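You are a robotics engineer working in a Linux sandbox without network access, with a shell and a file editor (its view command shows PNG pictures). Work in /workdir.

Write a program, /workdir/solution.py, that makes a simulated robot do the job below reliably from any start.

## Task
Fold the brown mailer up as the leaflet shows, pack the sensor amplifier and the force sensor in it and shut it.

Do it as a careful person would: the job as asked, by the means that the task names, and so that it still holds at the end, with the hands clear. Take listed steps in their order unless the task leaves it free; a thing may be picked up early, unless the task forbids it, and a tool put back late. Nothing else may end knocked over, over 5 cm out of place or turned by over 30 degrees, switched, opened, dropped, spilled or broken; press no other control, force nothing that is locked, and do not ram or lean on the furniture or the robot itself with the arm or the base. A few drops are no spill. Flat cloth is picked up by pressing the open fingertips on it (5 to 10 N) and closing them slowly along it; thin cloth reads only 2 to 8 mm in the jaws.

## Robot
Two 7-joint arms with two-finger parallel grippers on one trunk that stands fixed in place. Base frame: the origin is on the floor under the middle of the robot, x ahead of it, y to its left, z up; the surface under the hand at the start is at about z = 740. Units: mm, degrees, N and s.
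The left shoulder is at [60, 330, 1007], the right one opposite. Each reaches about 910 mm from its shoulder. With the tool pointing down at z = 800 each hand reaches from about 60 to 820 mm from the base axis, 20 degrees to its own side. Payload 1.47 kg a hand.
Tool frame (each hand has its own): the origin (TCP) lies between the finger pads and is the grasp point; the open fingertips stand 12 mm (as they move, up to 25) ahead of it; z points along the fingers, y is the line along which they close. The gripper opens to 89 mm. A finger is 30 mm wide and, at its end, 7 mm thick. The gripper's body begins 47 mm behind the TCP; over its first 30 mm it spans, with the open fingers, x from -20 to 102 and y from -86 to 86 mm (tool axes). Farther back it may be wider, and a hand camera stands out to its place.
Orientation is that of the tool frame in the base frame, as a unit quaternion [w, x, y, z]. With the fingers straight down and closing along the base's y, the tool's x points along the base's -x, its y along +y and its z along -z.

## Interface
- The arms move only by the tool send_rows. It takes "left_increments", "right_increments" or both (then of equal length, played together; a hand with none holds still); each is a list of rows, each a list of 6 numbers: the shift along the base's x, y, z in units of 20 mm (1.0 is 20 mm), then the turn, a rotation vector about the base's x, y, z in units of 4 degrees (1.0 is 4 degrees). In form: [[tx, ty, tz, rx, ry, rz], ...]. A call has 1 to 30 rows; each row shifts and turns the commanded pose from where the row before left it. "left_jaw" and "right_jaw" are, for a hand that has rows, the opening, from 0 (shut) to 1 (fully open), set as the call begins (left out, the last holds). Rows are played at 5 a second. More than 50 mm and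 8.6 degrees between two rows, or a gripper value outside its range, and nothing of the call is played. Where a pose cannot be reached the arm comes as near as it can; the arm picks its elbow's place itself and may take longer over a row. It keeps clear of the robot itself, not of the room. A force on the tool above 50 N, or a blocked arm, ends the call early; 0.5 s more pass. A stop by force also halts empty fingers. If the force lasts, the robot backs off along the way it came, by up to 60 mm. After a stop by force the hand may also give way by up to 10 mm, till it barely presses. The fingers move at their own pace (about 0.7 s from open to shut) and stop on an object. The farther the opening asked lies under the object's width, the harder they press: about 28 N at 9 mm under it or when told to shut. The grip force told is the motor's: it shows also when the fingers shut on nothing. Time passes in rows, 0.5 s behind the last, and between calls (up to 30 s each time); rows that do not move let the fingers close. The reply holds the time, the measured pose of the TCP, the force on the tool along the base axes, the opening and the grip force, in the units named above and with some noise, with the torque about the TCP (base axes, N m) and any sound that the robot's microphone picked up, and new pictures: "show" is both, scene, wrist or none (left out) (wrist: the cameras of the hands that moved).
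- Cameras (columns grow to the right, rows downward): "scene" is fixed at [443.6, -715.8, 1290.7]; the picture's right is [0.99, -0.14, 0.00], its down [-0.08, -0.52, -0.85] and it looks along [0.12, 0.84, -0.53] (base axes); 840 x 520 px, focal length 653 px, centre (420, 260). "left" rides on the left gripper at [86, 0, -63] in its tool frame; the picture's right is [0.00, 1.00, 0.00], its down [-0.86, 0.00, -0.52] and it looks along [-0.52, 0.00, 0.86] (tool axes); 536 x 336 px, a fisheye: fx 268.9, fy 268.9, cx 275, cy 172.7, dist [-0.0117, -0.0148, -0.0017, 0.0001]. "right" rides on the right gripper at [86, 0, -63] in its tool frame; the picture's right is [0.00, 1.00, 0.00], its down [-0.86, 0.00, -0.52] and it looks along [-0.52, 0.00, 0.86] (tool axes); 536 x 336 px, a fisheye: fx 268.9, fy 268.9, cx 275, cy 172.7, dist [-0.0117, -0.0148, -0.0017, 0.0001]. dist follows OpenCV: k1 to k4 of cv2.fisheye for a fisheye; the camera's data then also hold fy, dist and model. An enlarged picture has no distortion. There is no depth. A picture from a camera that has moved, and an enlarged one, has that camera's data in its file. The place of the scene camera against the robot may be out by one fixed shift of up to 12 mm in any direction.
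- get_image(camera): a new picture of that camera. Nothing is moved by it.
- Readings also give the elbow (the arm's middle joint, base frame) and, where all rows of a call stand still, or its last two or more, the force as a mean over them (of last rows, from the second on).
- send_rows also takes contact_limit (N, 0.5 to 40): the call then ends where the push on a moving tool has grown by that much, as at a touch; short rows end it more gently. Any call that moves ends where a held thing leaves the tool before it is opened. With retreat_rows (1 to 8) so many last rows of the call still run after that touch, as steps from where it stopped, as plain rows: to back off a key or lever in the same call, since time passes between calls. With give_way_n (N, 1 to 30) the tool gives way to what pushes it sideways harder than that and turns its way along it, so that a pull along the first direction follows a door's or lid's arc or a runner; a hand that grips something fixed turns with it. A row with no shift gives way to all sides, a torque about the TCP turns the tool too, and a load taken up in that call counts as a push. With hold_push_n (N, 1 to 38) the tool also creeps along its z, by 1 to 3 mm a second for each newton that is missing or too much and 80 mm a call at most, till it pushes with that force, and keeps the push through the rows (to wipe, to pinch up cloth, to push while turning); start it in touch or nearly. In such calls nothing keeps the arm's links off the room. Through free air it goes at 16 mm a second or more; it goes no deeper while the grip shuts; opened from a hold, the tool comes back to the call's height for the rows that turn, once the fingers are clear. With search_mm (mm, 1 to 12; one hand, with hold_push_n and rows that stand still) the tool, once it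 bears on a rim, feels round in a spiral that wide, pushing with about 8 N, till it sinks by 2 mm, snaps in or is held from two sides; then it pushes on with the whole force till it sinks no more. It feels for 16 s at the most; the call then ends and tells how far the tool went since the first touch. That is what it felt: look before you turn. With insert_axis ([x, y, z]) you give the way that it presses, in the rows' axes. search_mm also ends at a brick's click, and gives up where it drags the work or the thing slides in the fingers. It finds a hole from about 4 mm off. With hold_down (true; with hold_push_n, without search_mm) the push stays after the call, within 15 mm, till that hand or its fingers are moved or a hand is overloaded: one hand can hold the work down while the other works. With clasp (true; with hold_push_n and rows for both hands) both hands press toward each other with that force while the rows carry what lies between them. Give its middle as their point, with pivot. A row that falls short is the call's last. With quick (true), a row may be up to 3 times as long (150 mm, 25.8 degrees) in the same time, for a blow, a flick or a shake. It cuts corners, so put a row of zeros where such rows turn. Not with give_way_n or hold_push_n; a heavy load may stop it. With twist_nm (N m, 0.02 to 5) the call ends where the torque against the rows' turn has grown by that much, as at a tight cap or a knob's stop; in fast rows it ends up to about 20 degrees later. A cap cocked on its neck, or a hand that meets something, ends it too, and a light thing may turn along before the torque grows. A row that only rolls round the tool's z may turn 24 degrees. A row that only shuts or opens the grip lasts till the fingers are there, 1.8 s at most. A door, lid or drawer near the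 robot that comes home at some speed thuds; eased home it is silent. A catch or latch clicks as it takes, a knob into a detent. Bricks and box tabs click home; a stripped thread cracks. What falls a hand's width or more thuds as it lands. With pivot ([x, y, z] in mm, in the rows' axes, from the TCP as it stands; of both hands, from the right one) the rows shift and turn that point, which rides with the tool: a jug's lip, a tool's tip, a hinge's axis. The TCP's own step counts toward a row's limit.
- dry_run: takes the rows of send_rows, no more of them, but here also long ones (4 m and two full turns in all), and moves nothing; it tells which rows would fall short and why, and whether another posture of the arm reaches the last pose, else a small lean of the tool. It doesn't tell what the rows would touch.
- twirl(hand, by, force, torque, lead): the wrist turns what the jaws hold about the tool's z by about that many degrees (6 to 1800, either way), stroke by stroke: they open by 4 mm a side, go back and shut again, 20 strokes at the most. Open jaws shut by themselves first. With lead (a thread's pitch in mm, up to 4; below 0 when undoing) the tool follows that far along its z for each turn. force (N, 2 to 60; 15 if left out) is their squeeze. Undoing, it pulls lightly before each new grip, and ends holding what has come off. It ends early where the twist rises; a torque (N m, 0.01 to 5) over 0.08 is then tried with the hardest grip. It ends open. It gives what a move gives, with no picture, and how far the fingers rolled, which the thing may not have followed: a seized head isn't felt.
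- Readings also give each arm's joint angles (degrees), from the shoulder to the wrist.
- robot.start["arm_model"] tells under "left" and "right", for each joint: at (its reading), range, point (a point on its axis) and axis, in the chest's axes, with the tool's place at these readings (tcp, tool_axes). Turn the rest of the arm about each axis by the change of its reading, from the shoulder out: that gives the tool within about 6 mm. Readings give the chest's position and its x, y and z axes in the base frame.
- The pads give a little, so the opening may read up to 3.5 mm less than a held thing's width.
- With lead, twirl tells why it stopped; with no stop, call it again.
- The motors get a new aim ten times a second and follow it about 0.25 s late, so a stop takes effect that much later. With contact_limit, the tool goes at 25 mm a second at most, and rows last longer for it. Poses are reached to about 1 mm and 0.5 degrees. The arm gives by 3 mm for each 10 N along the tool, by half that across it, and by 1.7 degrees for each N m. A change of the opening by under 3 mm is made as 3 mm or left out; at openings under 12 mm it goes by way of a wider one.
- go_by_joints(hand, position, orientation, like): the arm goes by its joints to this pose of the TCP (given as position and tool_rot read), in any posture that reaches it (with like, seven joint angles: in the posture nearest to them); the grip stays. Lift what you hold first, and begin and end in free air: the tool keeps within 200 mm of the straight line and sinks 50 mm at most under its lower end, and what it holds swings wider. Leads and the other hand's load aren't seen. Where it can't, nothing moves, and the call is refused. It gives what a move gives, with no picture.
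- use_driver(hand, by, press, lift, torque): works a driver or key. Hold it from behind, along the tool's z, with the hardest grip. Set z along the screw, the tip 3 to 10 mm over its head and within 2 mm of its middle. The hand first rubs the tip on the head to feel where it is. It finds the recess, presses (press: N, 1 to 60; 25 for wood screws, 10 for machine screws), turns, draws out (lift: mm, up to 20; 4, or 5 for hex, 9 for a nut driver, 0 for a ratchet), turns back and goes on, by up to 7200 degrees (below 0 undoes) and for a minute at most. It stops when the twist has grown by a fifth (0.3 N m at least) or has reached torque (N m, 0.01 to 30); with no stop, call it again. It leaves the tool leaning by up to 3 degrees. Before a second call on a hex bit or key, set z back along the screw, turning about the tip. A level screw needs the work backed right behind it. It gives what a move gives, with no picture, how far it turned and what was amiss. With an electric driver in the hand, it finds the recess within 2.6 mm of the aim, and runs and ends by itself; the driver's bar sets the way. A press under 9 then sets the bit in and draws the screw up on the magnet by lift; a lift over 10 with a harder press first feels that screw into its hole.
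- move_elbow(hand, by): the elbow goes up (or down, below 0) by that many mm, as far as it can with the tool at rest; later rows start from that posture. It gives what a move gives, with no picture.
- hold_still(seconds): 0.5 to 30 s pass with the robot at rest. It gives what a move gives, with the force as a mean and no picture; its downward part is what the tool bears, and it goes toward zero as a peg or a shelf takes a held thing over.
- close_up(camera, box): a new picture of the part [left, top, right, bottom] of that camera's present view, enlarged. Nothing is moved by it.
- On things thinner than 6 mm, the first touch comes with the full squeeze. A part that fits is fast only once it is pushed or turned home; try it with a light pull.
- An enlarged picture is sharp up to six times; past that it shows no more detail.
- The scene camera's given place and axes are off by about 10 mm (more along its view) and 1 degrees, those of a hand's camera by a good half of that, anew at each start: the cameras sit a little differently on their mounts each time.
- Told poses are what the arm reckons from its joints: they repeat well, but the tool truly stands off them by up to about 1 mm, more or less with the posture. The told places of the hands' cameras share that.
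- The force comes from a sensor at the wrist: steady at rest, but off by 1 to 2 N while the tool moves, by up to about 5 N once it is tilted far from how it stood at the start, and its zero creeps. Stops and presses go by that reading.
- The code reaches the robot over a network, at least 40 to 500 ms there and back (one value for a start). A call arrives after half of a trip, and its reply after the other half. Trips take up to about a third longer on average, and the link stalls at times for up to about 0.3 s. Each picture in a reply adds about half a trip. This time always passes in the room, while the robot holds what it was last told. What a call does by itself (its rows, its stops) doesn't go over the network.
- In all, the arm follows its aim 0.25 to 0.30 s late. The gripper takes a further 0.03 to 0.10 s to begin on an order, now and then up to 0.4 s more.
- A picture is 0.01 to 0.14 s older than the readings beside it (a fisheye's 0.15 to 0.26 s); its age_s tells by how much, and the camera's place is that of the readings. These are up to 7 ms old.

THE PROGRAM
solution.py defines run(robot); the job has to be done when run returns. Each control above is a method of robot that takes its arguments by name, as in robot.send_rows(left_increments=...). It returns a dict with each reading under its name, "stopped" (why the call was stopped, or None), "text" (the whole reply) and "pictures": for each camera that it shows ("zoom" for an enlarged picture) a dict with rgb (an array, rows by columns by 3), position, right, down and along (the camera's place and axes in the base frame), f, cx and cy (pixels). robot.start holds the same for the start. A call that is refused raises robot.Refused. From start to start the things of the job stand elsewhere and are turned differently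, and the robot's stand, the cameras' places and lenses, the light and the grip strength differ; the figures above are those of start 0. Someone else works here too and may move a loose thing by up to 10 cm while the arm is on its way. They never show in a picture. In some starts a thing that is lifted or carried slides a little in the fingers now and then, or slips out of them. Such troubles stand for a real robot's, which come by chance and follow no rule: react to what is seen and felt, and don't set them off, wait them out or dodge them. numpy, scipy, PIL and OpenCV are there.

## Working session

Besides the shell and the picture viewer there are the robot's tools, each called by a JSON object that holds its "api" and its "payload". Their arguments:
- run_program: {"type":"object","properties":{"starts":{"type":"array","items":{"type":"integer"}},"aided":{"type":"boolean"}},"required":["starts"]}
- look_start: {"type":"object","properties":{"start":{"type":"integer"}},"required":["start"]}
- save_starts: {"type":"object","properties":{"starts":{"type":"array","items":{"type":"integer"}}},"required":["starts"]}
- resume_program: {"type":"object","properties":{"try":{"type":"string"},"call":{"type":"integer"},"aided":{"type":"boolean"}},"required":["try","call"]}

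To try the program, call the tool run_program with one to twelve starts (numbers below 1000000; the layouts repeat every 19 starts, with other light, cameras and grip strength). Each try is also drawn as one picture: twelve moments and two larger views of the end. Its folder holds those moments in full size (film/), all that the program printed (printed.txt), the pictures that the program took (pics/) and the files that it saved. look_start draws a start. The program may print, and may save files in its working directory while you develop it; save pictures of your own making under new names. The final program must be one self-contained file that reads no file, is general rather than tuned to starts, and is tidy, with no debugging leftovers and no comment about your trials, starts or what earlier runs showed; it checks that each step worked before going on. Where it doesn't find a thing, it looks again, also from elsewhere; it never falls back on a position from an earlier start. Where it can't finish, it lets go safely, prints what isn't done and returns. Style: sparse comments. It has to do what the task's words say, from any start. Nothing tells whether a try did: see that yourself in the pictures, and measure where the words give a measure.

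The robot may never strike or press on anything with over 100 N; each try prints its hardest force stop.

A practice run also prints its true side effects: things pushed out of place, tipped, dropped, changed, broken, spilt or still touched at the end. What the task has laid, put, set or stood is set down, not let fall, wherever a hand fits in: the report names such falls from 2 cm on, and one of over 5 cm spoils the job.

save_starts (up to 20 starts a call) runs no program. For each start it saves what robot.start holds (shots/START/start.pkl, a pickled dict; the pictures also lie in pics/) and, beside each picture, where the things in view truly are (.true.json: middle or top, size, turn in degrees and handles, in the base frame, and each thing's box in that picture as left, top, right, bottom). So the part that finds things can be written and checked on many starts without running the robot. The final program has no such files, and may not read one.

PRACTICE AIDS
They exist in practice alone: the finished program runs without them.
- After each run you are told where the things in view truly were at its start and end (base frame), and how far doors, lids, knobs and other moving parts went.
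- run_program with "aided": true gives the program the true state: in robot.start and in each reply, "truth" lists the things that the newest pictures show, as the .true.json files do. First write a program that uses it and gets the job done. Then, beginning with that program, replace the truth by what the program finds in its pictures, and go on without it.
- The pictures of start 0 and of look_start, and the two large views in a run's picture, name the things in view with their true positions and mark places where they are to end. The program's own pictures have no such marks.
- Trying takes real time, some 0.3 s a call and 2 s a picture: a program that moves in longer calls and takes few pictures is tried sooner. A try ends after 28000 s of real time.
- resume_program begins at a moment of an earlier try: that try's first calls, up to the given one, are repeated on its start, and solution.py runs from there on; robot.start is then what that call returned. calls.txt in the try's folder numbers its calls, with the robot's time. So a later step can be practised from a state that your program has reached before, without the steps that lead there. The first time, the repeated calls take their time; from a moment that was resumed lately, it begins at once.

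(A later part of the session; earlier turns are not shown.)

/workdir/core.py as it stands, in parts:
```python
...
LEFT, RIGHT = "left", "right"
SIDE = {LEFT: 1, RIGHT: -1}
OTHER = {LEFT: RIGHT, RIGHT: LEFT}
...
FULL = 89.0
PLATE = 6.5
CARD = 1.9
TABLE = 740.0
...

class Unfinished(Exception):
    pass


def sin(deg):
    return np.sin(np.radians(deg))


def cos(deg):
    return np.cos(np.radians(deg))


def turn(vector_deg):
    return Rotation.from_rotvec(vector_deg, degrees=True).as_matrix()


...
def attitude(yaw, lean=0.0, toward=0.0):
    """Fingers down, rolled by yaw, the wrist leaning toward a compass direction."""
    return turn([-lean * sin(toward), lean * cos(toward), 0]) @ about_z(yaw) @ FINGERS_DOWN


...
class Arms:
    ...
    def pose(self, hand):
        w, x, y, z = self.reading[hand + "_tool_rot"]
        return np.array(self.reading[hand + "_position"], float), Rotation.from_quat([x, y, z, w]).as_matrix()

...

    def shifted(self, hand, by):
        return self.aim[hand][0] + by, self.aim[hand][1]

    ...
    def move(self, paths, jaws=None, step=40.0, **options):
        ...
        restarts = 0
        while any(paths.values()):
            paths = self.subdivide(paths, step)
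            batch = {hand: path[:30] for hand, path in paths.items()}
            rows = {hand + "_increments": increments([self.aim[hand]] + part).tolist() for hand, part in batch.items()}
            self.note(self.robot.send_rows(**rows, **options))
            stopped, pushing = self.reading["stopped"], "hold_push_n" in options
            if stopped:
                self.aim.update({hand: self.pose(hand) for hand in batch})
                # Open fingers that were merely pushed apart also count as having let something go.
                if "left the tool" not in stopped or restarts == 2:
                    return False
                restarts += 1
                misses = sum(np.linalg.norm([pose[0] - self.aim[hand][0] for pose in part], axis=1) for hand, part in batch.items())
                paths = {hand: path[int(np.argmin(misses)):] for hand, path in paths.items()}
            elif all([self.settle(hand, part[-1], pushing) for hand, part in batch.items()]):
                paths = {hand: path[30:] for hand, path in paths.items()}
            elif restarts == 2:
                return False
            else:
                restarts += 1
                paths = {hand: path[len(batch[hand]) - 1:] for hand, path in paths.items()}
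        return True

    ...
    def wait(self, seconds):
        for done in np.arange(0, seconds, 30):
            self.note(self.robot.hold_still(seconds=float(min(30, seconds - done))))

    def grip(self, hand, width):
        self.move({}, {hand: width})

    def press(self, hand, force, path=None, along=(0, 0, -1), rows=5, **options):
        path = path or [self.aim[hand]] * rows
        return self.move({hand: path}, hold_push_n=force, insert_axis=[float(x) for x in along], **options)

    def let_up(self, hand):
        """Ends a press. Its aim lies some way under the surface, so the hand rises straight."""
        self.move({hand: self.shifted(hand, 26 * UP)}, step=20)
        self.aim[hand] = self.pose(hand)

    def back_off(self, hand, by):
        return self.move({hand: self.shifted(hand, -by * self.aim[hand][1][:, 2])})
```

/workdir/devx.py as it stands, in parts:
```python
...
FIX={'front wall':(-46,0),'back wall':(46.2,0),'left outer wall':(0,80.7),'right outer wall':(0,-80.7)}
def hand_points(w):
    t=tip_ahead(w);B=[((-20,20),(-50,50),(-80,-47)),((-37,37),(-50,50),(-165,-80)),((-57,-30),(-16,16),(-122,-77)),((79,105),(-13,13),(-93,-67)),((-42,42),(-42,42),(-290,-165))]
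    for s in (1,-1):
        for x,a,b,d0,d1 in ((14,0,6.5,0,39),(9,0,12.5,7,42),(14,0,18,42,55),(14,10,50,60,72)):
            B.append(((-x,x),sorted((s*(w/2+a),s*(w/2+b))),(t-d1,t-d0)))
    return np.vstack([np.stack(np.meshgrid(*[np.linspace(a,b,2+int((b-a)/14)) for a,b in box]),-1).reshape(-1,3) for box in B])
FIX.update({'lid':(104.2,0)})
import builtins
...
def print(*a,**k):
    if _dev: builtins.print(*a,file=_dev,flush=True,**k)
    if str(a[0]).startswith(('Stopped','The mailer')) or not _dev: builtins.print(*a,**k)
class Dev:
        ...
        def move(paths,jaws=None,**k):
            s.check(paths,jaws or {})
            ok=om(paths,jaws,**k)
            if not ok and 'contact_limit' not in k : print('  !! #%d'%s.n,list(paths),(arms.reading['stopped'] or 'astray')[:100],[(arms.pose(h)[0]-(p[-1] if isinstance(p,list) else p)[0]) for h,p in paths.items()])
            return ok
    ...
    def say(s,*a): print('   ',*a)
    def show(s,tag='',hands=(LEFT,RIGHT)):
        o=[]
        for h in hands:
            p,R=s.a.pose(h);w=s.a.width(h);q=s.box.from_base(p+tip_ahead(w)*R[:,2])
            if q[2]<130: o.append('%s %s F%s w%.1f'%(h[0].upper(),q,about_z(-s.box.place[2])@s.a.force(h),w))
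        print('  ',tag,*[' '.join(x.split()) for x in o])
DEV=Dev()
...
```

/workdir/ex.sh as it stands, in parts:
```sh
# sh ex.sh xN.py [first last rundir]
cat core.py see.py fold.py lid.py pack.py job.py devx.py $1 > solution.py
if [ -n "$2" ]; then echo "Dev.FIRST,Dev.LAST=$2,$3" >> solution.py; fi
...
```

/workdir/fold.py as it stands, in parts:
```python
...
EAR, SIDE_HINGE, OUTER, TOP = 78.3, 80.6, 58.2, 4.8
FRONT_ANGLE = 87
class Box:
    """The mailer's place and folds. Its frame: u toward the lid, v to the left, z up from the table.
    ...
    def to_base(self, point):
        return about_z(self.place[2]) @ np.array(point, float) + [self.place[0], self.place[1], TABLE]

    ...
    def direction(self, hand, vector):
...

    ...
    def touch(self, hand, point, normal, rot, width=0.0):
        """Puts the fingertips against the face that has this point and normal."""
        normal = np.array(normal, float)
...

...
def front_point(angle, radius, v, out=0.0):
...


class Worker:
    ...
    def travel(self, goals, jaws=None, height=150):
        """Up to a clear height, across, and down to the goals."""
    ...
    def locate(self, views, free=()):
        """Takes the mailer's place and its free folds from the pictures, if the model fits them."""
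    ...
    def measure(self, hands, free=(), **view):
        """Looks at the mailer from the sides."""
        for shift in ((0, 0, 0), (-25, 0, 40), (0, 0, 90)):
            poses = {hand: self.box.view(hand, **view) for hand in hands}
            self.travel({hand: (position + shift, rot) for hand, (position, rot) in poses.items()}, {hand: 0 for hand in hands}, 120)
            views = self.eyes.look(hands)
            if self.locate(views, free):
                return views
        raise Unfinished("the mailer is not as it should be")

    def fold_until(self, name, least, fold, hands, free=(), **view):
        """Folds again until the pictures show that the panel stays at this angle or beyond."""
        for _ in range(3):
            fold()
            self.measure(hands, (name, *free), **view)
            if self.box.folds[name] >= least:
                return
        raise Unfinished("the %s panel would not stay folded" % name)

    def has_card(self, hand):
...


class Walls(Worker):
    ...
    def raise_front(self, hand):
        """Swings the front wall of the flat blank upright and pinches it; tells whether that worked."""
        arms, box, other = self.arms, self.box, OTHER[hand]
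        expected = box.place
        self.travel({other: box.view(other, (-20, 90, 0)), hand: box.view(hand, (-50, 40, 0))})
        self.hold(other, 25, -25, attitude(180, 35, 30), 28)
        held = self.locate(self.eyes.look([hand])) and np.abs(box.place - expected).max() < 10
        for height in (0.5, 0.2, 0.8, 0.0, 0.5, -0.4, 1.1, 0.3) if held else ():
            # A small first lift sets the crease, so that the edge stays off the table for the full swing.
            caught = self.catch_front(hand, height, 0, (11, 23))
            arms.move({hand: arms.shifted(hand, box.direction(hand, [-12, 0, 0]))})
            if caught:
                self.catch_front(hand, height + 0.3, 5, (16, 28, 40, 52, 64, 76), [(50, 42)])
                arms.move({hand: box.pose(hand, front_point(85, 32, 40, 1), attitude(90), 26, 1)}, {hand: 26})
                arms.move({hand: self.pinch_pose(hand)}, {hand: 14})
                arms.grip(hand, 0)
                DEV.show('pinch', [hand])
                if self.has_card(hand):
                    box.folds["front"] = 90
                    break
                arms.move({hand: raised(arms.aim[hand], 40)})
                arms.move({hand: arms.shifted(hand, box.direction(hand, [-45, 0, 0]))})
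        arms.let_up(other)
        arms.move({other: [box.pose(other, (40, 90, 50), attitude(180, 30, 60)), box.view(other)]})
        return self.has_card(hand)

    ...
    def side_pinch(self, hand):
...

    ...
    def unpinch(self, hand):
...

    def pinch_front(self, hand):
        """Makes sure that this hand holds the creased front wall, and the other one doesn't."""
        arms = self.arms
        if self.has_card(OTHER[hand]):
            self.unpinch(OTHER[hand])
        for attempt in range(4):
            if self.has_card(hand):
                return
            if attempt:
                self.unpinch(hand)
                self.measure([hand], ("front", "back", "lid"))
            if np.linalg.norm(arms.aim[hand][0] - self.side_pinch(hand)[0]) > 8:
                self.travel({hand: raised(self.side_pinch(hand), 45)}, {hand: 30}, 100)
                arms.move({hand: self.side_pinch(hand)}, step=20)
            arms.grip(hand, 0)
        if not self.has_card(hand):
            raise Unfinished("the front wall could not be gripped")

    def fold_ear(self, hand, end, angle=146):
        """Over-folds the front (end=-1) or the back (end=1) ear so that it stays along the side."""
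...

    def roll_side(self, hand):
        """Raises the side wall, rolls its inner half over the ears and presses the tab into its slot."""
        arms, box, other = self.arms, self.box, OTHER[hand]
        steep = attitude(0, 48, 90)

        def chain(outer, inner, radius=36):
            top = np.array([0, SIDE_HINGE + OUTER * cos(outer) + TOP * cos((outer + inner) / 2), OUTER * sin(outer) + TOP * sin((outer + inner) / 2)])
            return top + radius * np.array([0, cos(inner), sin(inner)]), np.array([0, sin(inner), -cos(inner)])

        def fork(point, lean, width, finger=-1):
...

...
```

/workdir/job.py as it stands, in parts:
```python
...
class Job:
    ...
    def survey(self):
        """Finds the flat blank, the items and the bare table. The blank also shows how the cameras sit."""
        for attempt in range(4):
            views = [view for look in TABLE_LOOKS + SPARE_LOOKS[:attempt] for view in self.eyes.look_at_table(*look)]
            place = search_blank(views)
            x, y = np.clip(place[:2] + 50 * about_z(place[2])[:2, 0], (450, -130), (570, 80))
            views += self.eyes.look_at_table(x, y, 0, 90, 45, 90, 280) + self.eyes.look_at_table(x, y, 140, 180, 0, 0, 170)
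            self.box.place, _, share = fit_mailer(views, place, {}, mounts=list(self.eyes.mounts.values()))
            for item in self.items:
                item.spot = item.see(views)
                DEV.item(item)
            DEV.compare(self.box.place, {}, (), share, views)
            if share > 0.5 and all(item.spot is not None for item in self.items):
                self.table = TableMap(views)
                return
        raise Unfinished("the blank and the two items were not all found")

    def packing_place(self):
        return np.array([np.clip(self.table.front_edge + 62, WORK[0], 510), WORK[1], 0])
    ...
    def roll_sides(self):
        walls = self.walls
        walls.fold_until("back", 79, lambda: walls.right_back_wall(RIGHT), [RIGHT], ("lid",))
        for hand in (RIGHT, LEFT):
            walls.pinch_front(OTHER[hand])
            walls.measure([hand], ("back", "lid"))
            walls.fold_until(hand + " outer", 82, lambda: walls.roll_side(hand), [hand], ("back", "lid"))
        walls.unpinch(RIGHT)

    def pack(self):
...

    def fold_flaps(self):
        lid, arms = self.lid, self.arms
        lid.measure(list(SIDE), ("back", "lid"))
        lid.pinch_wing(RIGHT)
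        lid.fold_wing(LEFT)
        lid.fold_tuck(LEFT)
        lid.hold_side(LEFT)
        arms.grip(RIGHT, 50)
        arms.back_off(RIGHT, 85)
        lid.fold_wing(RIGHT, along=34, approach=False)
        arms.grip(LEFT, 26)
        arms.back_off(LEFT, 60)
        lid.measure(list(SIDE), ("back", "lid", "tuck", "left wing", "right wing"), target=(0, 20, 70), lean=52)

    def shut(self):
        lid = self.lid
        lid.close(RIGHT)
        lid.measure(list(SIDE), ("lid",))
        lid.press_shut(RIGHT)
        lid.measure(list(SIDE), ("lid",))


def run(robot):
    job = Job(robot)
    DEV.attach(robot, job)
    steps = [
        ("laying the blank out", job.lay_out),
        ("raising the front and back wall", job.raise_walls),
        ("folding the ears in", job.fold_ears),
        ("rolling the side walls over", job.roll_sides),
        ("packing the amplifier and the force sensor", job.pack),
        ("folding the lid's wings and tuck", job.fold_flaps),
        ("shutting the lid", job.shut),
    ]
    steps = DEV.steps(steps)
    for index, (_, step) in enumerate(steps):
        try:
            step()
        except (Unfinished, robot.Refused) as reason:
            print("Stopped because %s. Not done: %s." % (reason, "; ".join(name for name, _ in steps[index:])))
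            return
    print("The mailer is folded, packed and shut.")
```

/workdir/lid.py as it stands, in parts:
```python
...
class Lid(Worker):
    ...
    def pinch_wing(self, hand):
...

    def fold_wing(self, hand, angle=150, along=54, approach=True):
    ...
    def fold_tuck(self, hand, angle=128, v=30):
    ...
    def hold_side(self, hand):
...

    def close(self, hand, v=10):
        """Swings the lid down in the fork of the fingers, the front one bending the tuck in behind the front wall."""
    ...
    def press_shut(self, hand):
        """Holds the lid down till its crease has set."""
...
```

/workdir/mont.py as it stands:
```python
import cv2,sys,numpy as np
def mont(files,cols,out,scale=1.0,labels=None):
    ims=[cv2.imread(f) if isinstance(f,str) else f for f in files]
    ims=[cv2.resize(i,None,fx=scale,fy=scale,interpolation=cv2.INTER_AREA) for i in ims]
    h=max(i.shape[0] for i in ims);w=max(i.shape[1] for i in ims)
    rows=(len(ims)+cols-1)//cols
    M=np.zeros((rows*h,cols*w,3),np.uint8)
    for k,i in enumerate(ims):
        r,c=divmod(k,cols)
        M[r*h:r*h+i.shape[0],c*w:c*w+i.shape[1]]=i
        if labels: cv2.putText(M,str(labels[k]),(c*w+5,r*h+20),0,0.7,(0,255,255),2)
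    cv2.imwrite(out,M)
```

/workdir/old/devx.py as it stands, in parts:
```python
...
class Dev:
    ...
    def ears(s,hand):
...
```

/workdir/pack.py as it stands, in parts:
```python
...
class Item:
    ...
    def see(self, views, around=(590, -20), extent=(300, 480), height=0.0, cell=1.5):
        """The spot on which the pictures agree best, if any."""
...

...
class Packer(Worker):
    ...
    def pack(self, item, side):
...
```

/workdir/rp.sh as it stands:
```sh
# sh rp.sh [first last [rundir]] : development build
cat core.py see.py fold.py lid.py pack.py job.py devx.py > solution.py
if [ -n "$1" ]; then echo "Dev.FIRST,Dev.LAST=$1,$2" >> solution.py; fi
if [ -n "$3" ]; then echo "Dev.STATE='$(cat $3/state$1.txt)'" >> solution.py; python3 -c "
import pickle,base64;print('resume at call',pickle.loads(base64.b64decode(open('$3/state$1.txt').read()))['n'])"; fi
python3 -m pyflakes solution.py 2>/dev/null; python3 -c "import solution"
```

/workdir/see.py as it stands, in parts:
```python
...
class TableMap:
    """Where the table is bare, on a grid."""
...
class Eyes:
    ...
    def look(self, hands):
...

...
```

```bash
cd /workdir; ls -l --time-style=full-iso runs/046_start14/{state0.txt,film.png} runs/046_start4/{state0.txt,film.png} runs/045_start*/{state0.txt,film.png} | cut -c24-; sed -n '355,373p' runs/046_start4/calls.txt | cut -c1-260; ls runs/046_start4/pics | tail -8; cat runs/048_start4/printed.txt | cut -c1-300
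```

```text
t 1618942 1970-01-01 00:00:00.000000000 +0000 runs/045_start13/film.png
t    1008 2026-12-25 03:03:20.155747320 +0000 runs/045_start13/state0.txt
t 1577100 1970-01-01 00:00:00.000000000 +0000 runs/045_start17/film.png
t    1008 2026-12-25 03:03:19.993315094 +0000 runs/045_start17/state0.txt
t 1661418 1970-01-01 00:00:00.000000000 +0000 runs/045_start18/film.png
t    1008 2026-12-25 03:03:21.195096403 +0000 runs/045_start18/state0.txt
t 1584043 1970-01-01 00:00:00.000000000 +0000 runs/045_start9/film.png
t    1008 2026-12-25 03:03:20.111767828 +0000 runs/045_start9/state0.txt
t 1568428 1970-01-01 00:00:00.000000000 +0000 runs/046_start14/film.png
t    1008 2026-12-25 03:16:02.310527625 +0000 runs/046_start14/state0.txt
t 1577174 1970-01-01 00:00:00.000000000 +0000 runs/046_start4/film.png
t    1008 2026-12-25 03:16:01.916747513 +0000 runs/046_start4/state0.txt
355 634.7 s send_rows
356 635.6 s send_rows
357 637.0 s send_rows
358 637.9 s send_rows
359 639.1 s hold_still
360 641.4 s send_rows
361 643.1 s send_rows
362 648.8 s send_rows
363 649.9 s send_rows
364 650.8 s send_rows
365 652.3 s send_rows
366 655.2 s send_rows
367 656.5 s hold_still
368 656.7 s get_image
369 660.9 s send_rows
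370 662.1 s send_rows
371 663.3 s send_rows
372 664.4 s send_rows
373 666.4 s send_rows
360_right.json
360_right.png
392_right.json
392_right.png
416_right.json
416_right.png
454_right.json
454_right.png
['clock: 662.1', 'left_position: [423.1, 8.7, 803.6]', 'left_tool_rot: [-0.257, -0.643, 0.658, -0.295]', 'left_ft_force: [-0.4, -0.2, 0.3]', 'left_ft_torque: [0.06, -0.09, 0.05]', 'left_gripper_width: 1.9', 'left_grasp_force: 24.7', 'left_joint angles: [-43.5, 49.3, 67.1, 145.6, -13.5, -2.1, -69.0]'
clock: 664.3
left_position: [423.0, 8.5, 803.3]
left_tool_rot: [-0.257, -0.643, 0.658, -0.295]
left_ft_force: [-0.7, -0.2, 0.3]
left_ft_torque: [0.09, -0.09, 0.07]
left_gripper_width: 1.9
left_grasp_force: 24.5
left_joint angles: [-43.4, 49.3, 67.1, 145.6, -13.5, -2.1, -69.0]
left_elbow: [263.9, 457.0, 1182.8]
right_position: [471.2, -293.2, 775.8]
right_tool_rot: [0.006, 0.009, 0.92, 0.392]
right_ft_force: [0.8, -1.1, 2.7]
right_ft_torque: [-0.14, 0.12, 0.11]
right_gripper_width: 30.4
right_grasp_force: 11.3
right_joint angles: [-97.0, 94.8, 78.5, 131.4, -59.5, 60.2, -157.0]
right_elbow: [75.1, -625.0, 971.9]
right joints allow a turn about the tool's z of: [360.0, -20.0]
chest position: [0.0, 0.1, 1007.1]
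chest axes: [[1.0, 0.0, 0.0001], [0.0, 1.0, 0.0], [-0.0001, 0.0, 1.0]]
stops so far: 1, the hardest at 50 N
stopped in row 3 (right hand): the force on the tool changed by as much as was asked; the commanded pose now lies on the row's line, as far along as the tool got
```

```bash
cd /workdir; python3 -c "
from mont import *
mont(['runs/046_start4/pics/392_right.png','runs/046_start4/pics/416_right.png','runs/046_start4/pics/454_right.png'],3,'v/a.png',0.8,['392','416','454'])"
```

```text
(no output)
```

View /workdir/v/a.png

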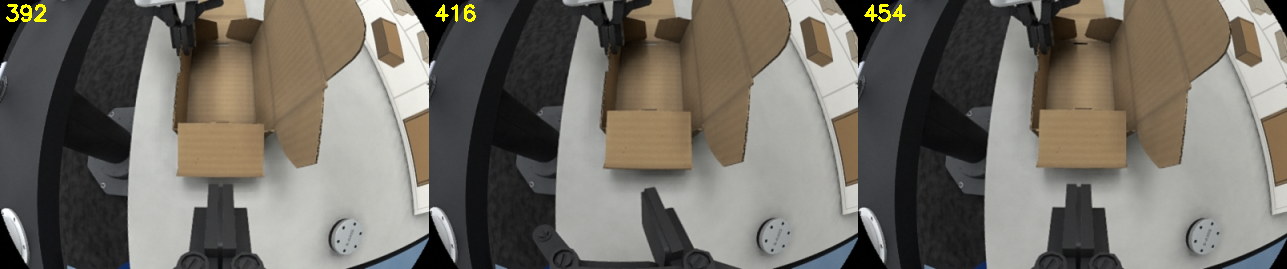

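```bash
cd /workdir; cat runs/*/printed.txt runs/*/dev.txt 2>/dev/null | grep -oE "\((left|right) hand\): [a-z ,']+|heard: [a-z ,]+|[a-z]+ hand out of reach[a-z :,]*|Refused.{0,80}" | sed 's/left\|right/X/' | sort | uniq -c | sort -rn | head -20
cat > t10.py <<'E'
import builtins,os
src=''.join(open(f).read() for f in 'core.py see.py fold.py lid.py pack.py job.py'.split())
exec(src)
from scipy.spatial import cKDTree
d=open('devx.py').read(); exec(d[d.index('def hand_points'):d.index("FIX.update")])
box=Box();box.place=np.array([470,-55,0.]);w=Walls(None,None,box)
for L,v,r in ((34,38,36),(38,37,40),(40,36,42)):
  H=box.pose(LEFT,front_point(87,r,v),turn([0,-3,0])@attitude(90,L,90))
  for lean in (12,9):
    o=[]
    for vv,z in ((62,72),(62,55),(68,54),(68,46),(66,72),(66,85)):
        P=box.pose(RIGHT,(-3,vv,z),turn([0,-10,0])@attitude(0,lean,270))
        a=hand_points(2);b=hand_points(0)
        dd,ii=cKDTree(a@H[1].T+H[0]).query(b@P[1].T+P[0]);k=dd.argmin()
        o.append('%.0f'%dd[k])
    print(L,lean,o,a[ii[k]].round(),b[k].round())
E
python3 t10.py
```

```text
     38 (X hand): the held thing left the tool
     38 (X hand): the force on the tool changed by as much as was asked
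     15 (X hand): the force on the tool passed its limit at 
      8 heard: click
      3 X hand out of reach, approached as far as the arm can: row 
      2 heard: click 
      2 (X hand): the arm was blocked
34 12 ['4', '5', '6', '2', '5', '3'] [105. -13. -67.] [ 25.  50. -80.]
34 9 ['5', '5', '7', '4', '3', '3'] [105.   0. -67.] [ 37.  50. -80.]
38 12 ['6', '4', '5', '5', '5', '5'] [105.   0. -67.] [ 37.  50. -92.]
38 9 ['8', '6', '9', '8', '10', '11'] [105. -13. -67.] [ 25.  50. -80.]
40 12 ['4', '5', '7', '3', '6', '7'] [105.   0. -67.] [ 37.  50. -92.]
40 9 ['9', '7', '12', '10', '12', '14'] [105.   0. -67.] [ 37.  50. -92.]
```

```bash
cd /workdir; mkdir -p old/c7; cp core.py see.py fold.py lid.py pack.py job.py devx.py old/c7/
python3 - <<'E'
import re
def sub(f,a,b,n=1):
    s=open(f).read(); assert s.count(a)>=1,(f,a); assert n==0 or s.count(a)==n,(f,a,s.count(a)); open(f,'w').write(s.replace(a,b))
sub('core.py','''class Unfinished(Exception):
    pass
''','''class Unfinished(Exception):
    pass


class Blocked(Unfinished):
    pass
''')
sub('core.py','''                self.aim.update({hand: self.pose(hand) for hand in batch})
                # Open fingers that were merely pushed apart also count as having let something go.
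                if "left the tool" not in stopped or restarts == 2:
                    return False
''','''                self.aim.update({hand: self.pose(hand) for hand in batch})
                if "as was asked" in stopped:
                    return False
                # Open fingers that were merely pushed apart also count as having let something go.
                if "left the tool" not in stopped or restarts == 3:
                    raise Blocked("a hand ran into something")
''')
sub('core.py','''            elif restarts == 2:
                return False''','''            elif restarts >= 2:
                return False''')
sub('core.py','''    def shifted(self''','''    def squeeze(self, hand):
        return self.reading[hand + "_grasp_force"]

    def shifted(self''')
sub('core.py','''        return self.move({hand: self.shifted(hand, -by * self.aim[hand][1][:, 2])})
''','''        return self.move({hand: self.shifted(hand, -by * self.aim[hand][1][:, 2])})

    def let_go(self):
        """Opens both grips a little and draws the hands back and up."""
        for hand in sorted(SIDE, key=lambda hand: -self.pose(hand)[0][2]):
            self.aim[hand] = self.pose(hand)
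            self.grip(hand, self.width(hand) + 12)
            if self.aim[hand][0][2] < TABLE + 140:
                self.back_off(hand, 70)
                self.move({hand: self.shifted(hand, [0, 60 * SIDE[hand], 60])})
''')
sub('fold.py','''            views = self.eyes.look(hands)
            if self.locate(views, free):
                return views
        raise Unfinished("the mailer is not as it should be")

    def fold_until(self, name, least, fold, hands, free=(), **view):
        """Folds again until the pictures show that the panel stays at this angle or beyond."""
        for _ in range(3):
            fold()
            self.measure(hands, (name, *free), **view)
            if self.box.folds[name] >= least:
                return
        raise Unfinished("the %s panel would not stay folded" % name)
''','''            for hand in hands:
                if self.arms.width(hand) > 4:
                    self.arms.grip(hand, FULL)
                    self.arms.grip(hand, 0)
            views = self.eyes.look(hands)
            if self.locate(views, free):
                return views
        raise Unfinished("the mailer is not as it should be")

    def repeat(self, action, worked, failure):
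        for _ in range(3):
            try:
                action()
            except Blocked:
                self.arms.let_go()
            if worked():
                return
        raise Unfinished(failure)

    def fold_until(self, name, least, fold, hands, free=(), **view):
        """Folds again until the pictures show that the panel stays at this angle or beyond."""

        def worked():
            self.measure(hands, (name, *free), **view)
            return self.box.folds[name] >= least

        self.repeat(fold, worked, "the %s panel would not stay folded" % name)
''')
s=open('fold.py').read()
i=s.index('    def roll_side(self, hand):')
s=s[:i]+'''    def fork(self, hand, point, lean, width, finger=-1):
        """The fingers astride a side wall, pitched away from the lid."""
        return self.box.pose(hand, point, turn([0, -10, 0]) @ attitude(0, lean, 90), width, finger)

    def curl_side(self, hand):
        """Gets under the flat side flap and leads its inner half over the ears."""
        arms, box, other = self.arms, self.box, OTHER[hand]
        steep = attitude(0, 48, 90)

        def chain(outer, inner, radius=36):
            top = np.array([0, SIDE_HINGE + OUTER * cos(outer) + TOP * cos((outer + inner) / 2), OUTER * sin(outer) + TOP * sin((outer + inner) / 2)])
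            return top + radius * np.array([0, cos(inner), sin(inner)]), np.array([0, sin(inner), -cos(inner)])

        def lead(outer, inner, lean, width):
            point, normal = chain(outer, inner)
            return self.fork(hand, point + normal + [0, PLATE * abs(normal[1]), 0], lean, width)

        upright = arms.aim[other]
        pivot, tilt = box.to_base([0, -SIDE[hand] * SIDE_HINGE, 0]), turn(box.direction(hand, [12 * SIDE[hand], 0, 0]))
        self.travel({hand: box.pose(hand, (0, 225, 12), steep)}, {hand: 0}, 60)
        arms.move({other: (pivot + tilt @ (upright[0] - pivot), tilt @ upright[1])}, step=15)
        arms.move({hand: box.pose(hand, (0, 180, 12), steep)}, step=20)
        arms.move({other: upright}, step=15)
        arms.move({hand: [box.touch(hand, *chain(outer, 1.8 * outer), steep) for outer in (20, 30, 40, 50)]})
        arms.move({hand: lead(50, 90, 45, 28)}, {hand: 28})
        arms.move({hand: lead(50, 90, 45, 56)}, {hand: 56})
        arms.move({hand: [lead(62, 112, 42, 56), lead(74, 135, 38, 56), lead(84, 158, 32, 56), self.fork(hand, (0, 38, 61), 25, 56)]}, step=20)

    def lever_side(self, hand, outer):
        """Takes a side wall that has sprung open between the fingers and stands it up again."""

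        def pose(a, width=76):
            return self.fork(hand, (0, SIDE_HINGE + 38 * cos(a) + sin(a), 38 * sin(a) - cos(a)), np.interp(a, [45, 86], [45, 25]), width, 1)

        start = pose(max(25, outer - 18))
        self.travel({hand: (start[0] - 55 * start[1][:, 2], start[1])}, {hand: 76}, 120)
        self.arms.move({hand: [start, pose(55), pose(70), pose(86)]}, step=15)
        for width in (67, 58):
            self.arms.move({hand: pose(86, width)}, {hand: width})

    def pinch_side(self, hand):
        """Squeezes the inner wall against the ears and strokes it down; tells whether it stays there."""
        arms = self.arms
        for v, z, lean, width in ((37, 46, 16, 50), (42, 30, 8, 43), (50, 18, 2, 33), (58, 13, 0, 24)):
            arms.move({hand: self.fork(hand, (0, v, z), lean, width)}, {hand: width}, step=10)
        arms.move({hand: self.fork(hand, (0, 77.5, 14), 0, 6, 0)}, {hand: 0})
        arms.wait(0.5)
        DEV.show('shut')
        for _ in range(3 if 2.2 * CARD < arms.width(hand) < 6 * CARD else 0):
            arms.grip(hand, 9)
            arms.move({hand: self.fork(hand, (0, 78, 30), 0, 9, 0)}, step=8)
            arms.grip(hand, 0)
            arms.move({hand: self.fork(hand, (0, 78, 8), 0, 6, 0)}, step=4, contact_limit=40)
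            DEV.show('slid', [hand])
            arms.move({hand: self.fork(hand, (0, 77, 10), 0, 15, 0)}, {hand: 15})
            arms.wait(0.5)
            DEV.say('squeeze', arms.squeeze(hand), arms.width(hand))
            if arms.squeeze(hand) < 1:
                return True
        return False

    def seat_tab(self, hand):
        """Presses on the inner wall's upper edge with the step on the finger's back till the tab clicks."""
        arms, clicks = self.arms, self.arms.clicks

        def pose(v, z):
            return self.box.pose(hand, (-3, v, z), turn([0, -10, 0]) @ attitude(0, 12, 270))

        arms.move({hand: pose(62, 72)}, {hand: 0})
        arms.move({hand: [pose(62, 55), pose(68, 54)]}, step=8)
        for force in (14, 18, 22, 26, 30):
            arms.press(hand, force, rows=5)
            DEV.show('seat', [hand])
            if arms.clicks > clicks:
                break
        arms.let_up(hand)
        arms.move({hand: pose(66, 85)})

    def roll_side(self, hand):
        """Rolls the side wall over the ears, until its tab has clicked into the slot."""
        arms, box, clicks = self.arms, self.box, self.arms.clicks
        chain = [hand + " " + name for name in ("outer", "top", "inner")]

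        def roll():
            outer = box.folds.get(chain[0], 0)
            self.pinch_front(OTHER[hand])
            box.folds.update(dict.fromkeys(chain, 90))
            if outer < 20:
                self.curl_side(hand)
            else:
                self.lever_side(hand, outer)
            stays = self.pinch_side(hand)
            arms.grip(hand, max(20, arms.width(hand) + 5))
            arms.move({hand: self.fork(hand, (-3, 78.2, 72), 0, 20, 0)})
            self.unpinch(OTHER[hand])
            if stays and arms.clicks == clicks:
                self.seat_tab(hand)
            arms.move({hand: box.pose(hand, (-30, 130, 100), attitude(30, 15, 135))})

        def seated():
            if arms.clicks > clicks:
                box.folds.update(dict.fromkeys(["front", "back", hand + " front ear", hand + " back ear"], 88.5))
            self.measure([hand], (*chain[:1 if arms.clicks > clicks else 3], "lid"))
            return arms.clicks > clicks and box.folds[chain[0]] > 72

        self.repeat(roll, seated, "the %s wall's tab would not click in" % hand)
        box.folds[chain[0]] = 90
'''
open('fold.py','w').write(s)
sub('fold.py','''        if not self.has_card(hand):
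            raise Unfinished("the front wall could not be gripped")
''','''        raise Unfinished("the front wall could not be gripped")
''')
sub('fold.py','''        for attempt in range(4):
            if self.has_card(hand):
                return
            if attempt:''','''        if self.has_card(hand):
            return
        for attempt in range(4):
            if attempt:''')
sub('fold.py','''                arms.move({hand: self.side_pinch(hand)}, step=20)
            arms.grip(hand, 0)
''','''                arms.move({hand: self.side_pinch(hand)}, step=20)
            arms.grip(hand, 0)
            if self.has_card(hand):
                self.box.folds["front"] = FRONT_ANGLE
                return
''')
sub('job.py','''                self.table = TableMap(views)
                return''','''                self.table = TableMap(views)
                # From here on the mailer is seen from the sides, as in these two pictures.
                for view in views[-4:-2]:
                    view.mount += view.pose_error
                return''')
sub('job.py','''            walls.fold_until(hand + " outer", 82, lambda: walls.roll_side(hand), [hand], ("back", "lid"))
        walls.unpinch(RIGHT)
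''','''            walls.roll_side(hand)
''')
s=open('job.py').read()
i=s.index('    def fold_flaps(self):');j=s.index('def run(robot)')
s=s[:i]+'''    def fold_flaps(self):
        lid, arms = self.lid, self.arms
        high = {"target": (0, 20, 70), "lean": 52}

        def fold_last_wing():
            arms.back_off(RIGHT, 85)
            lid.fold_wing(RIGHT, along=34, approach=False)
            arms.grip(LEFT, 26)
            arms.back_off(LEFT, 60)

        lid.measure(list(SIDE), ("back", "lid"))
        lid.pinch_wing(RIGHT)
        lid.fold_wing(LEFT)
        lid.fold_tuck(LEFT)
        lid.hold_side(LEFT)
        arms.grip(RIGHT, 50)
        fold_last_wing()
        lid.measure(list(SIDE), ("lid", "tuck", "left wing", "right wing"), **high)

    def shut(self):
        lid = self.lid
        lid.close(RIGHT)
        lid.measure(list(SIDE), ("lid",))
        lid.press_shut(RIGHT)
        lid.measure(list(SIDE), ("lid",))


'''+s[j:]
open('job.py','w').write(s)
sub('job.py','''            print("Stopped because''','''            job.arms.let_go()
            print("Stopped because''')
E
sh rp.sh
```

```text
(no output)
```

```bash
cd /workdir; python3 - <<'E'
s=open('fold.py').read()
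s=s.replace('''        start = pose(max(25, outer - 18))
        self.travel({hand: (start[0] - 55 * start[1][:, 2], start[1])}, {hand: 76}, 120)
        self.arms.move({hand: [start, pose(55), pose(70), pose(86)]}, step=15)
''','''        arc = [pose(a) for a in np.linspace(max(25, outer - 18), 86, 5)]
        self.travel({hand: (arc[0][0] - 55 * arc[0][1][:, 2], arc[0][1])}, {hand: 76}, 120)
        self.arms.move({hand: arc}, step=15)
''')
open('fold.py','w').write(s)
E
sh rp.sh
```

```text
(no output)
```

{"api": "run_program", "payload": {"starts": [0,1,2,3,4,5,6,7,8,10], "aided": true}}

```text
start 0: the program ran to its end; ended at 876 s after 425 calls; force stops 1, the hardest at 50 N; side effects: none; picture: runs/049_start0/film.png
truly, at the start (base frame, mm): brown mailer middle [522.0, -78.0, 741.0], turned -71.0 degrees; sensor amplifier middle [643.0, 229.0, 748.0], turned -108.0 degrees; brown mailer inside top [526.0, -76.0, 742.0], turned -71.0 degrees; force sensor middle [613.0, -271.0, 750.0], turned 84.0 degrees; brown mailer left inner wall middle [465.0, 85.0, 741.0], turned to -0.0 degrees (shut 90.0, open 0.0); brown mailer left wall top middle [476.0, 56.0, 741.0], turned to -0.0 degrees (shut 90.0, open 0.0); brown mailer left outer wall middle [486.0, 26.0, 741.0], turned to -0.0 degrees (shut 90.0, open 0.0); red bridge middle [528.0, 330.0, 745.0], turned -75.0 degrees; brown mailer left front ear middle [421.0, -9.0, 741.0], turned to -0.0 degrees (shut 90.0, open 0.0); brown mailer left back ear middle [559.0, 39.0, 741.0], turned to 0.0 degrees (shut 90.0, open 0.0); brown mailer right front ear middle [486.0, -194.0, 741.0], turned to -0.0 degrees (shut 90.0, open 0.0); end cap middle [623.0, 300.0, 747.0], turned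 -90.0 degrees; brown mailer front wall middle [452.0, -102.0, 741.0], turned to -0.0 degrees (shut 90.0, open 0.0); brown mailer left lid wing middle [632.0, 60.0, 741.0], turned to 0.0 degrees (shut 90.0, open 0.0); brown mailer right outer wall middle [559.0, -181.0, 741.0], turned to -0.0 degrees (shut 90.0, open 0.0); brown mailer right wall top middle [569.0, -211.0, 741.0], turned to -0.0 degrees (shut 90.0, open 0.0)
truly, at the end (base frame, mm): brown mailer left wall top middle [467.0, 19.0, 799.0], turned to 93.8 degrees (shut 90.0, open 0.0); brown mailer right wall top middle [460.0, -138.0, 799.0], turned to 85.7 degrees (shut 90.0, open 0.0); brown mailer left outer wall middle [467.0, 22.0, 770.0], turned to 89.5 degrees (shut 90.0, open 0.0); brown mailer left lid wing middle [468.0, 13.0, 775.0], turned to 89.0 degrees (shut 90.0, open 0.0); brown mailer left inner wall middle [467.0, 16.0, 770.0], turned to 85.4 degrees (shut 90.0, open 0.0); brown mailer right outer wall middle [460.0, -140.0, 770.0], turned to 89.5 degrees (shut 90.0, open 0.0); brown mailer right lid wing middle [461.0, -132.0, 775.0], turned to 89.0 degrees (shut 90.0, open 0.0); brown mailer right inner wall middle [460.0, -135.0, 771.0], turned to 93.6 degrees (shut 90.0, open 0.0); brown mailer lid middle [464.0, -59.0, 797.0], turned to 91.5 degrees (shut 90.0, open 0.0); brown mailer front wall middle [418.0, -57.0, 769.0], turned to 89.2 degrees (shut 90.0, open 0.0); brown mailer back wall middle [509.0, -61.0, 770.0], turned to 91.2 degrees (shut 90.0, open 0.0); red bridge middle [528.0, 330.0, 745.0], turned -75.0 degrees; end cap middle [623.0, 300.0, 747.0], turned -90.0 degrees; end cap middle [623.0, 355.0, 747.0], turned -90.0 degrees; mailer leaflet middle [856.0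, 5.0, 873.0], turned -74.0 degrees; holder base middle [578.0, 500.0, 806.0], turned -90.0 degrees
truly, parts that move: brown mailer left inner wall turns from 90 (shut) to 0 (open) degrees: -0 at the start, -0 to 105.9 on the way, 85.4 at the end; brown mailer left wall top turns from 90 (shut) to 0 (open) degrees: -0 at the start, -0 to 103.5 on the way, 93.8 at the end; brown mailer left outer wall turns from 90 (shut) to 0 (open) degrees: -0 at the start, -3.2 to 90.4 on the way, 89.5 at the end; brown mailer left front ear turns from 90 (shut) to 0 (open) degrees: -0 at the start, -5 to 145.2 on the way, 89.4 at the end; brown mailer left back ear turns from 90 (shut) to 0 (open) degrees: 0 at the start, -0.8 to 145.2 on the way, 89.4 at the end; brown mailer right front ear turns from 90 (shut) to 0 (open) degrees: -0 at the start, -5 to 141.3 on the way, 89.4 at the end; brown mailer front wall turns from 90 (shut) to 0 (open) degrees: -0 at the start, -33.3 to 142.2 on the way, 89.2 at the end; brown mailer left lid wing turns from 90 (shut) to 0 (open) degrees: 0 at the start, -0.2 to 150.1 on the way, 89 at the end
The mailer is folded, packed and shut.

start 1: the program ran to its end; ended at 302 s after 182 calls; force stops 0; side effects: none; picture: runs/049_start1/film.png
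truly, at the start (base frame, mm): brown mailer middle [486.0, -100.0, 741.0], turned -88.0 degrees; sensor amplifier middle [630.0, 66.0, 748.0], turned -7.0 degrees; brown mailer inside top [490.0, -100.0, 742.0], turned -88.0 degrees; force sensor middle [676.0, -336.0, 749.0], turned 129.0 degrees; brown mailer left inner wall middle [481.0, 71.0, 741.0], turned to -0.0 degrees (shut 90.0, open 0.0); brown mailer left wall top middle [482.0, 41.0, 741.0], turned to -0.0 degrees (shut 90.0, open 0.0); brown mailer left outer wall middle [483.0, 10.0, 741.0], turned to -0.0 degrees (shut 90.0, open 0.0); brown mailer left front ear middle [410.0, -4.0, 741.0], turned to -0.0 degrees (shut 90.0, open 0.0); red bridge middle [478.0, 280.0, 745.0], turned -75.0 degrees; brown mailer right front ear middle [416.0, -201.0, 741.0], turned to -0.0 degrees (shut 90.0, open 0.0); end cap middle [573.0, 250.0, 747.0], turned -90.0 degrees; brown mailer left back ear middle [556.0, 0.0, 741.0], turned to 0.0 degrees (shut 90.0, open 0.0); brown mailer right inner wall middle [491.0, -272.0, 741.0], turned to -0.0 degrees (shut 90.0, open 0.0); brown mailer right wall top middle [490.0, -242.0, 741.0], turned to -0.0 degrees (shut 90.0, open 0.0); brown mailer right outer wall middle [489.0, -210.0, 741.0], turned to -0.0 degrees (shut 90.0, open 0.0); end cap middle [573.0, 305.0, 747.0], turned -90.0 degrees
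truly, at the end (base frame, mm): brown mailer middle [464.0, -56.0, 741.0], turned -91.0 degrees; sensor amplifier middle [664.0, 164.0, 748.0], turned 0.0 degrees; brown mailer inside top [468.0, -56.0, 742.0], turned -91.0 degrees; force sensor middle [676.0, -336.0, 749.0], turned 129.0 degrees; brown mailer left lid wing middle [543.0, 37.0, 839.0], turned to -0.1 degrees (shut 90.0, open 0.0); brown mailer right front ear middle [414.0, -153.0, 768.0], turned to -1.1 degrees (shut 90.0, open 0.0); brown mailer left front ear middle [416.0, 43.0, 768.0], turned to -1.1 degrees (shut 90.0, open 0.0); brown mailer left inner wall middle [466.0, 116.0, 742.0], turned to 0.0 degrees (shut 90.0, open 0.0); brown mailer left back ear middle [520.0, 42.0, 767.0], turned to 0.1 degrees (shut 90.0, open 0.0); brown mailer right lid wing middle [540.0, -150.0, 839.0], turned to 0.2 degrees (shut 90.0, open 0.0); brown mailer left wall top middle [466.0, 86.0, 741.0], turned to 1.2 degrees (shut 90.0, open 0.0); brown mailer left outer wall middle [466.0, 54.0, 741.0], turned to 0.0 degrees (shut 90.0, open 0.0); brown mailer right wall top middle [462.0, -197.0, 741.0], turned to -0.0 degrees (shut 90.0, open 0.0); brown mailer right inner wall middle [462.0, -227.0, 741.0], turned to -0.0 degrees (shut 90.0, open 0.0); brown mailer right outer wall middle [463.0, -166.0, 741.0], turned to 0.1 degrees (shut 90.0, open 0.0); brown mailer right back ear middle [517.0, -154.0, 767.0], turned to 0.2 degrees (shut 90.0, open 0.0)
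truly, parts that move: brown mailer left inner wall turns from 90 (shut) to 0 (open) degrees: -0 at the start, -0 to -0 on the way, 0 at the end; brown mailer left wall top turns from 90 (shut) to 0 (open) degrees: -0 at the start, -0 to 2.3 on the way, 1.2 at the end; brown mailer left outer wall turns from 90 (shut) to 0 (open) degrees: -0 at the start, -2.7 to 2.4 on the way, 0 at the end; brown mailer left front ear turns from 90 (shut) to 0 (open) degrees: -0 at the start, -4.6 to -0 on the way, -1.1 at the end; brown mailer right front ear turns from 90 (shut) to 0 (open) degrees: -0 at the start, -4.1 to -0 on the way, -1.1 at the end; brown mailer left back ear turns from 90 (shut) to 0 (open) degrees: 0 at the start, -0.7 to 0.3 on the way, 0.1 at the end; brown mailer right inner wall turns from 90 (shut) to 0 (open) degrees: -0 at the start, -0 to -0 on the way, -0 at the end; brown mailer right wall top turns from 90 (shut) to 0 (open) degrees: -0 at the start, -0 to -0 on the way, -0 at the end
Stopped because the left back ear panel would not stay folded. Not done: folding the ears in; rolling the side walls over; packing the amplifier and the force sensor; folding the lid's wings and tuck; shutting the lid.

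start 2: the program ran to its end; ended at 725 s after 413 calls; force stops 1, the hardest at 50 N; side effects: none; picture: runs/049_start2/film.png
truly, at the start (base frame, mm): brown mailer middle [588.0, -48.0, 741.0], turned -128.0 degrees; sensor amplifier middle [712.0, 263.0, 748.0], turned 139.0 degrees; brown mailer inside top [592.0, -51.0, 742.0], turned -128.0 degrees; force sensor middle [705.0, -188.0, 751.0], turned 71.0 degrees; brown mailer right back ear middle [585.0, -171.0, 741.0], turned to 0.0 degrees (shut 90.0, open 0.0); brown mailer right lid wing middle [648.0, -214.0, 741.0], turned to 0.0 degrees (shut 90.0, open 0.0); brown mailer right inner wall middle [482.0, -183.0, 741.0], turned to -0.0 degrees (shut 90.0, open 0.0); brown mailer right wall top middle [501.0, -159.0, 741.0], turned to -0.0 degrees (shut 90.0, open 0.0); red bridge middle [628.0, 430.0, 745.0], turned -75.0 degrees; brown mailer right outer wall middle [520.0, -135.0, 741.0], turned to 0.0 degrees (shut 90.0, open 0.0); brown mailer left front ear middle [592.0, 74.0, 741.0], turned to -0.0 degrees (shut 90.0, open 0.0); end cap middle [723.0, 400.0, 747.0], turned -90.0 degrees; brown mailer left inner wall middle [695.0, 87.0, 741.0], turned to -0.0 degrees (shut 90.0, open 0.0); brown mailer back wall middle [647.0, -95.0, 741.0], turned to -0.0 degrees (shut 90.0, open 0.0); brown mailer lid middle [705.0, -140.0, 741.0], turned to -0.0 degrees (shut 90.0, open 0.0); brown mailer left wall top middle [676.0, 63.0, 741.0], turned to -0.0 degrees (shut 90.0, open 0.0)
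truly, at the end (base frame, mm): brown mailer left wall top middle [501.0, 18.0, 799.0], turned to 93.3 degrees (shut 90.0, open 0.0); brown mailer right wall top middle [499.0, -139.0, 799.0], turned to 86.6 degrees (shut 90.0, open 0.0); brown mailer left outer wall middle [501.0, 21.0, 770.0], turned to 89.5 degrees (shut 90.0, open 0.0); brown mailer left lid wing middle [501.0, 12.0, 775.0], turned to 89.0 degrees (shut 90.0, open 0.0); brown mailer right outer wall middle [499.0, -141.0, 770.0], turned to 89.5 degrees (shut 90.0, open 0.0); brown mailer right lid wing middle [500.0, -133.0, 775.0], turned to 89.0 degrees (shut 90.0, open 0.0); brown mailer left inner wall middle [501.0, 16.0, 770.0], turned to 85.9 degrees (shut 90.0, open 0.0); brown mailer right inner wall middle [499.0, -136.0, 771.0], turned to 92.6 degrees (shut 90.0, open 0.0); brown mailer lid middle [500.0, -60.0, 797.0], turned to 91.5 degrees (shut 90.0, open 0.0); brown mailer front wall middle [454.0, -60.0, 769.0], turned to 89.2 degrees (shut 90.0, open 0.0); brown mailer back wall middle [545.0, -61.0, 770.0], turned to 91.2 degrees (shut 90.0, open 0.0); red bridge middle [628.0, 430.0, 745.0], turned -75.0 degrees; drive cover middle [698.0, -529.0, 749.0], turned -115.0 degrees; end cap middle [723.0, 400.0, 747.0], turned -90.0 degrees; end cap middle [723.0, 455.0, 747.0], turned -90.0 degrees
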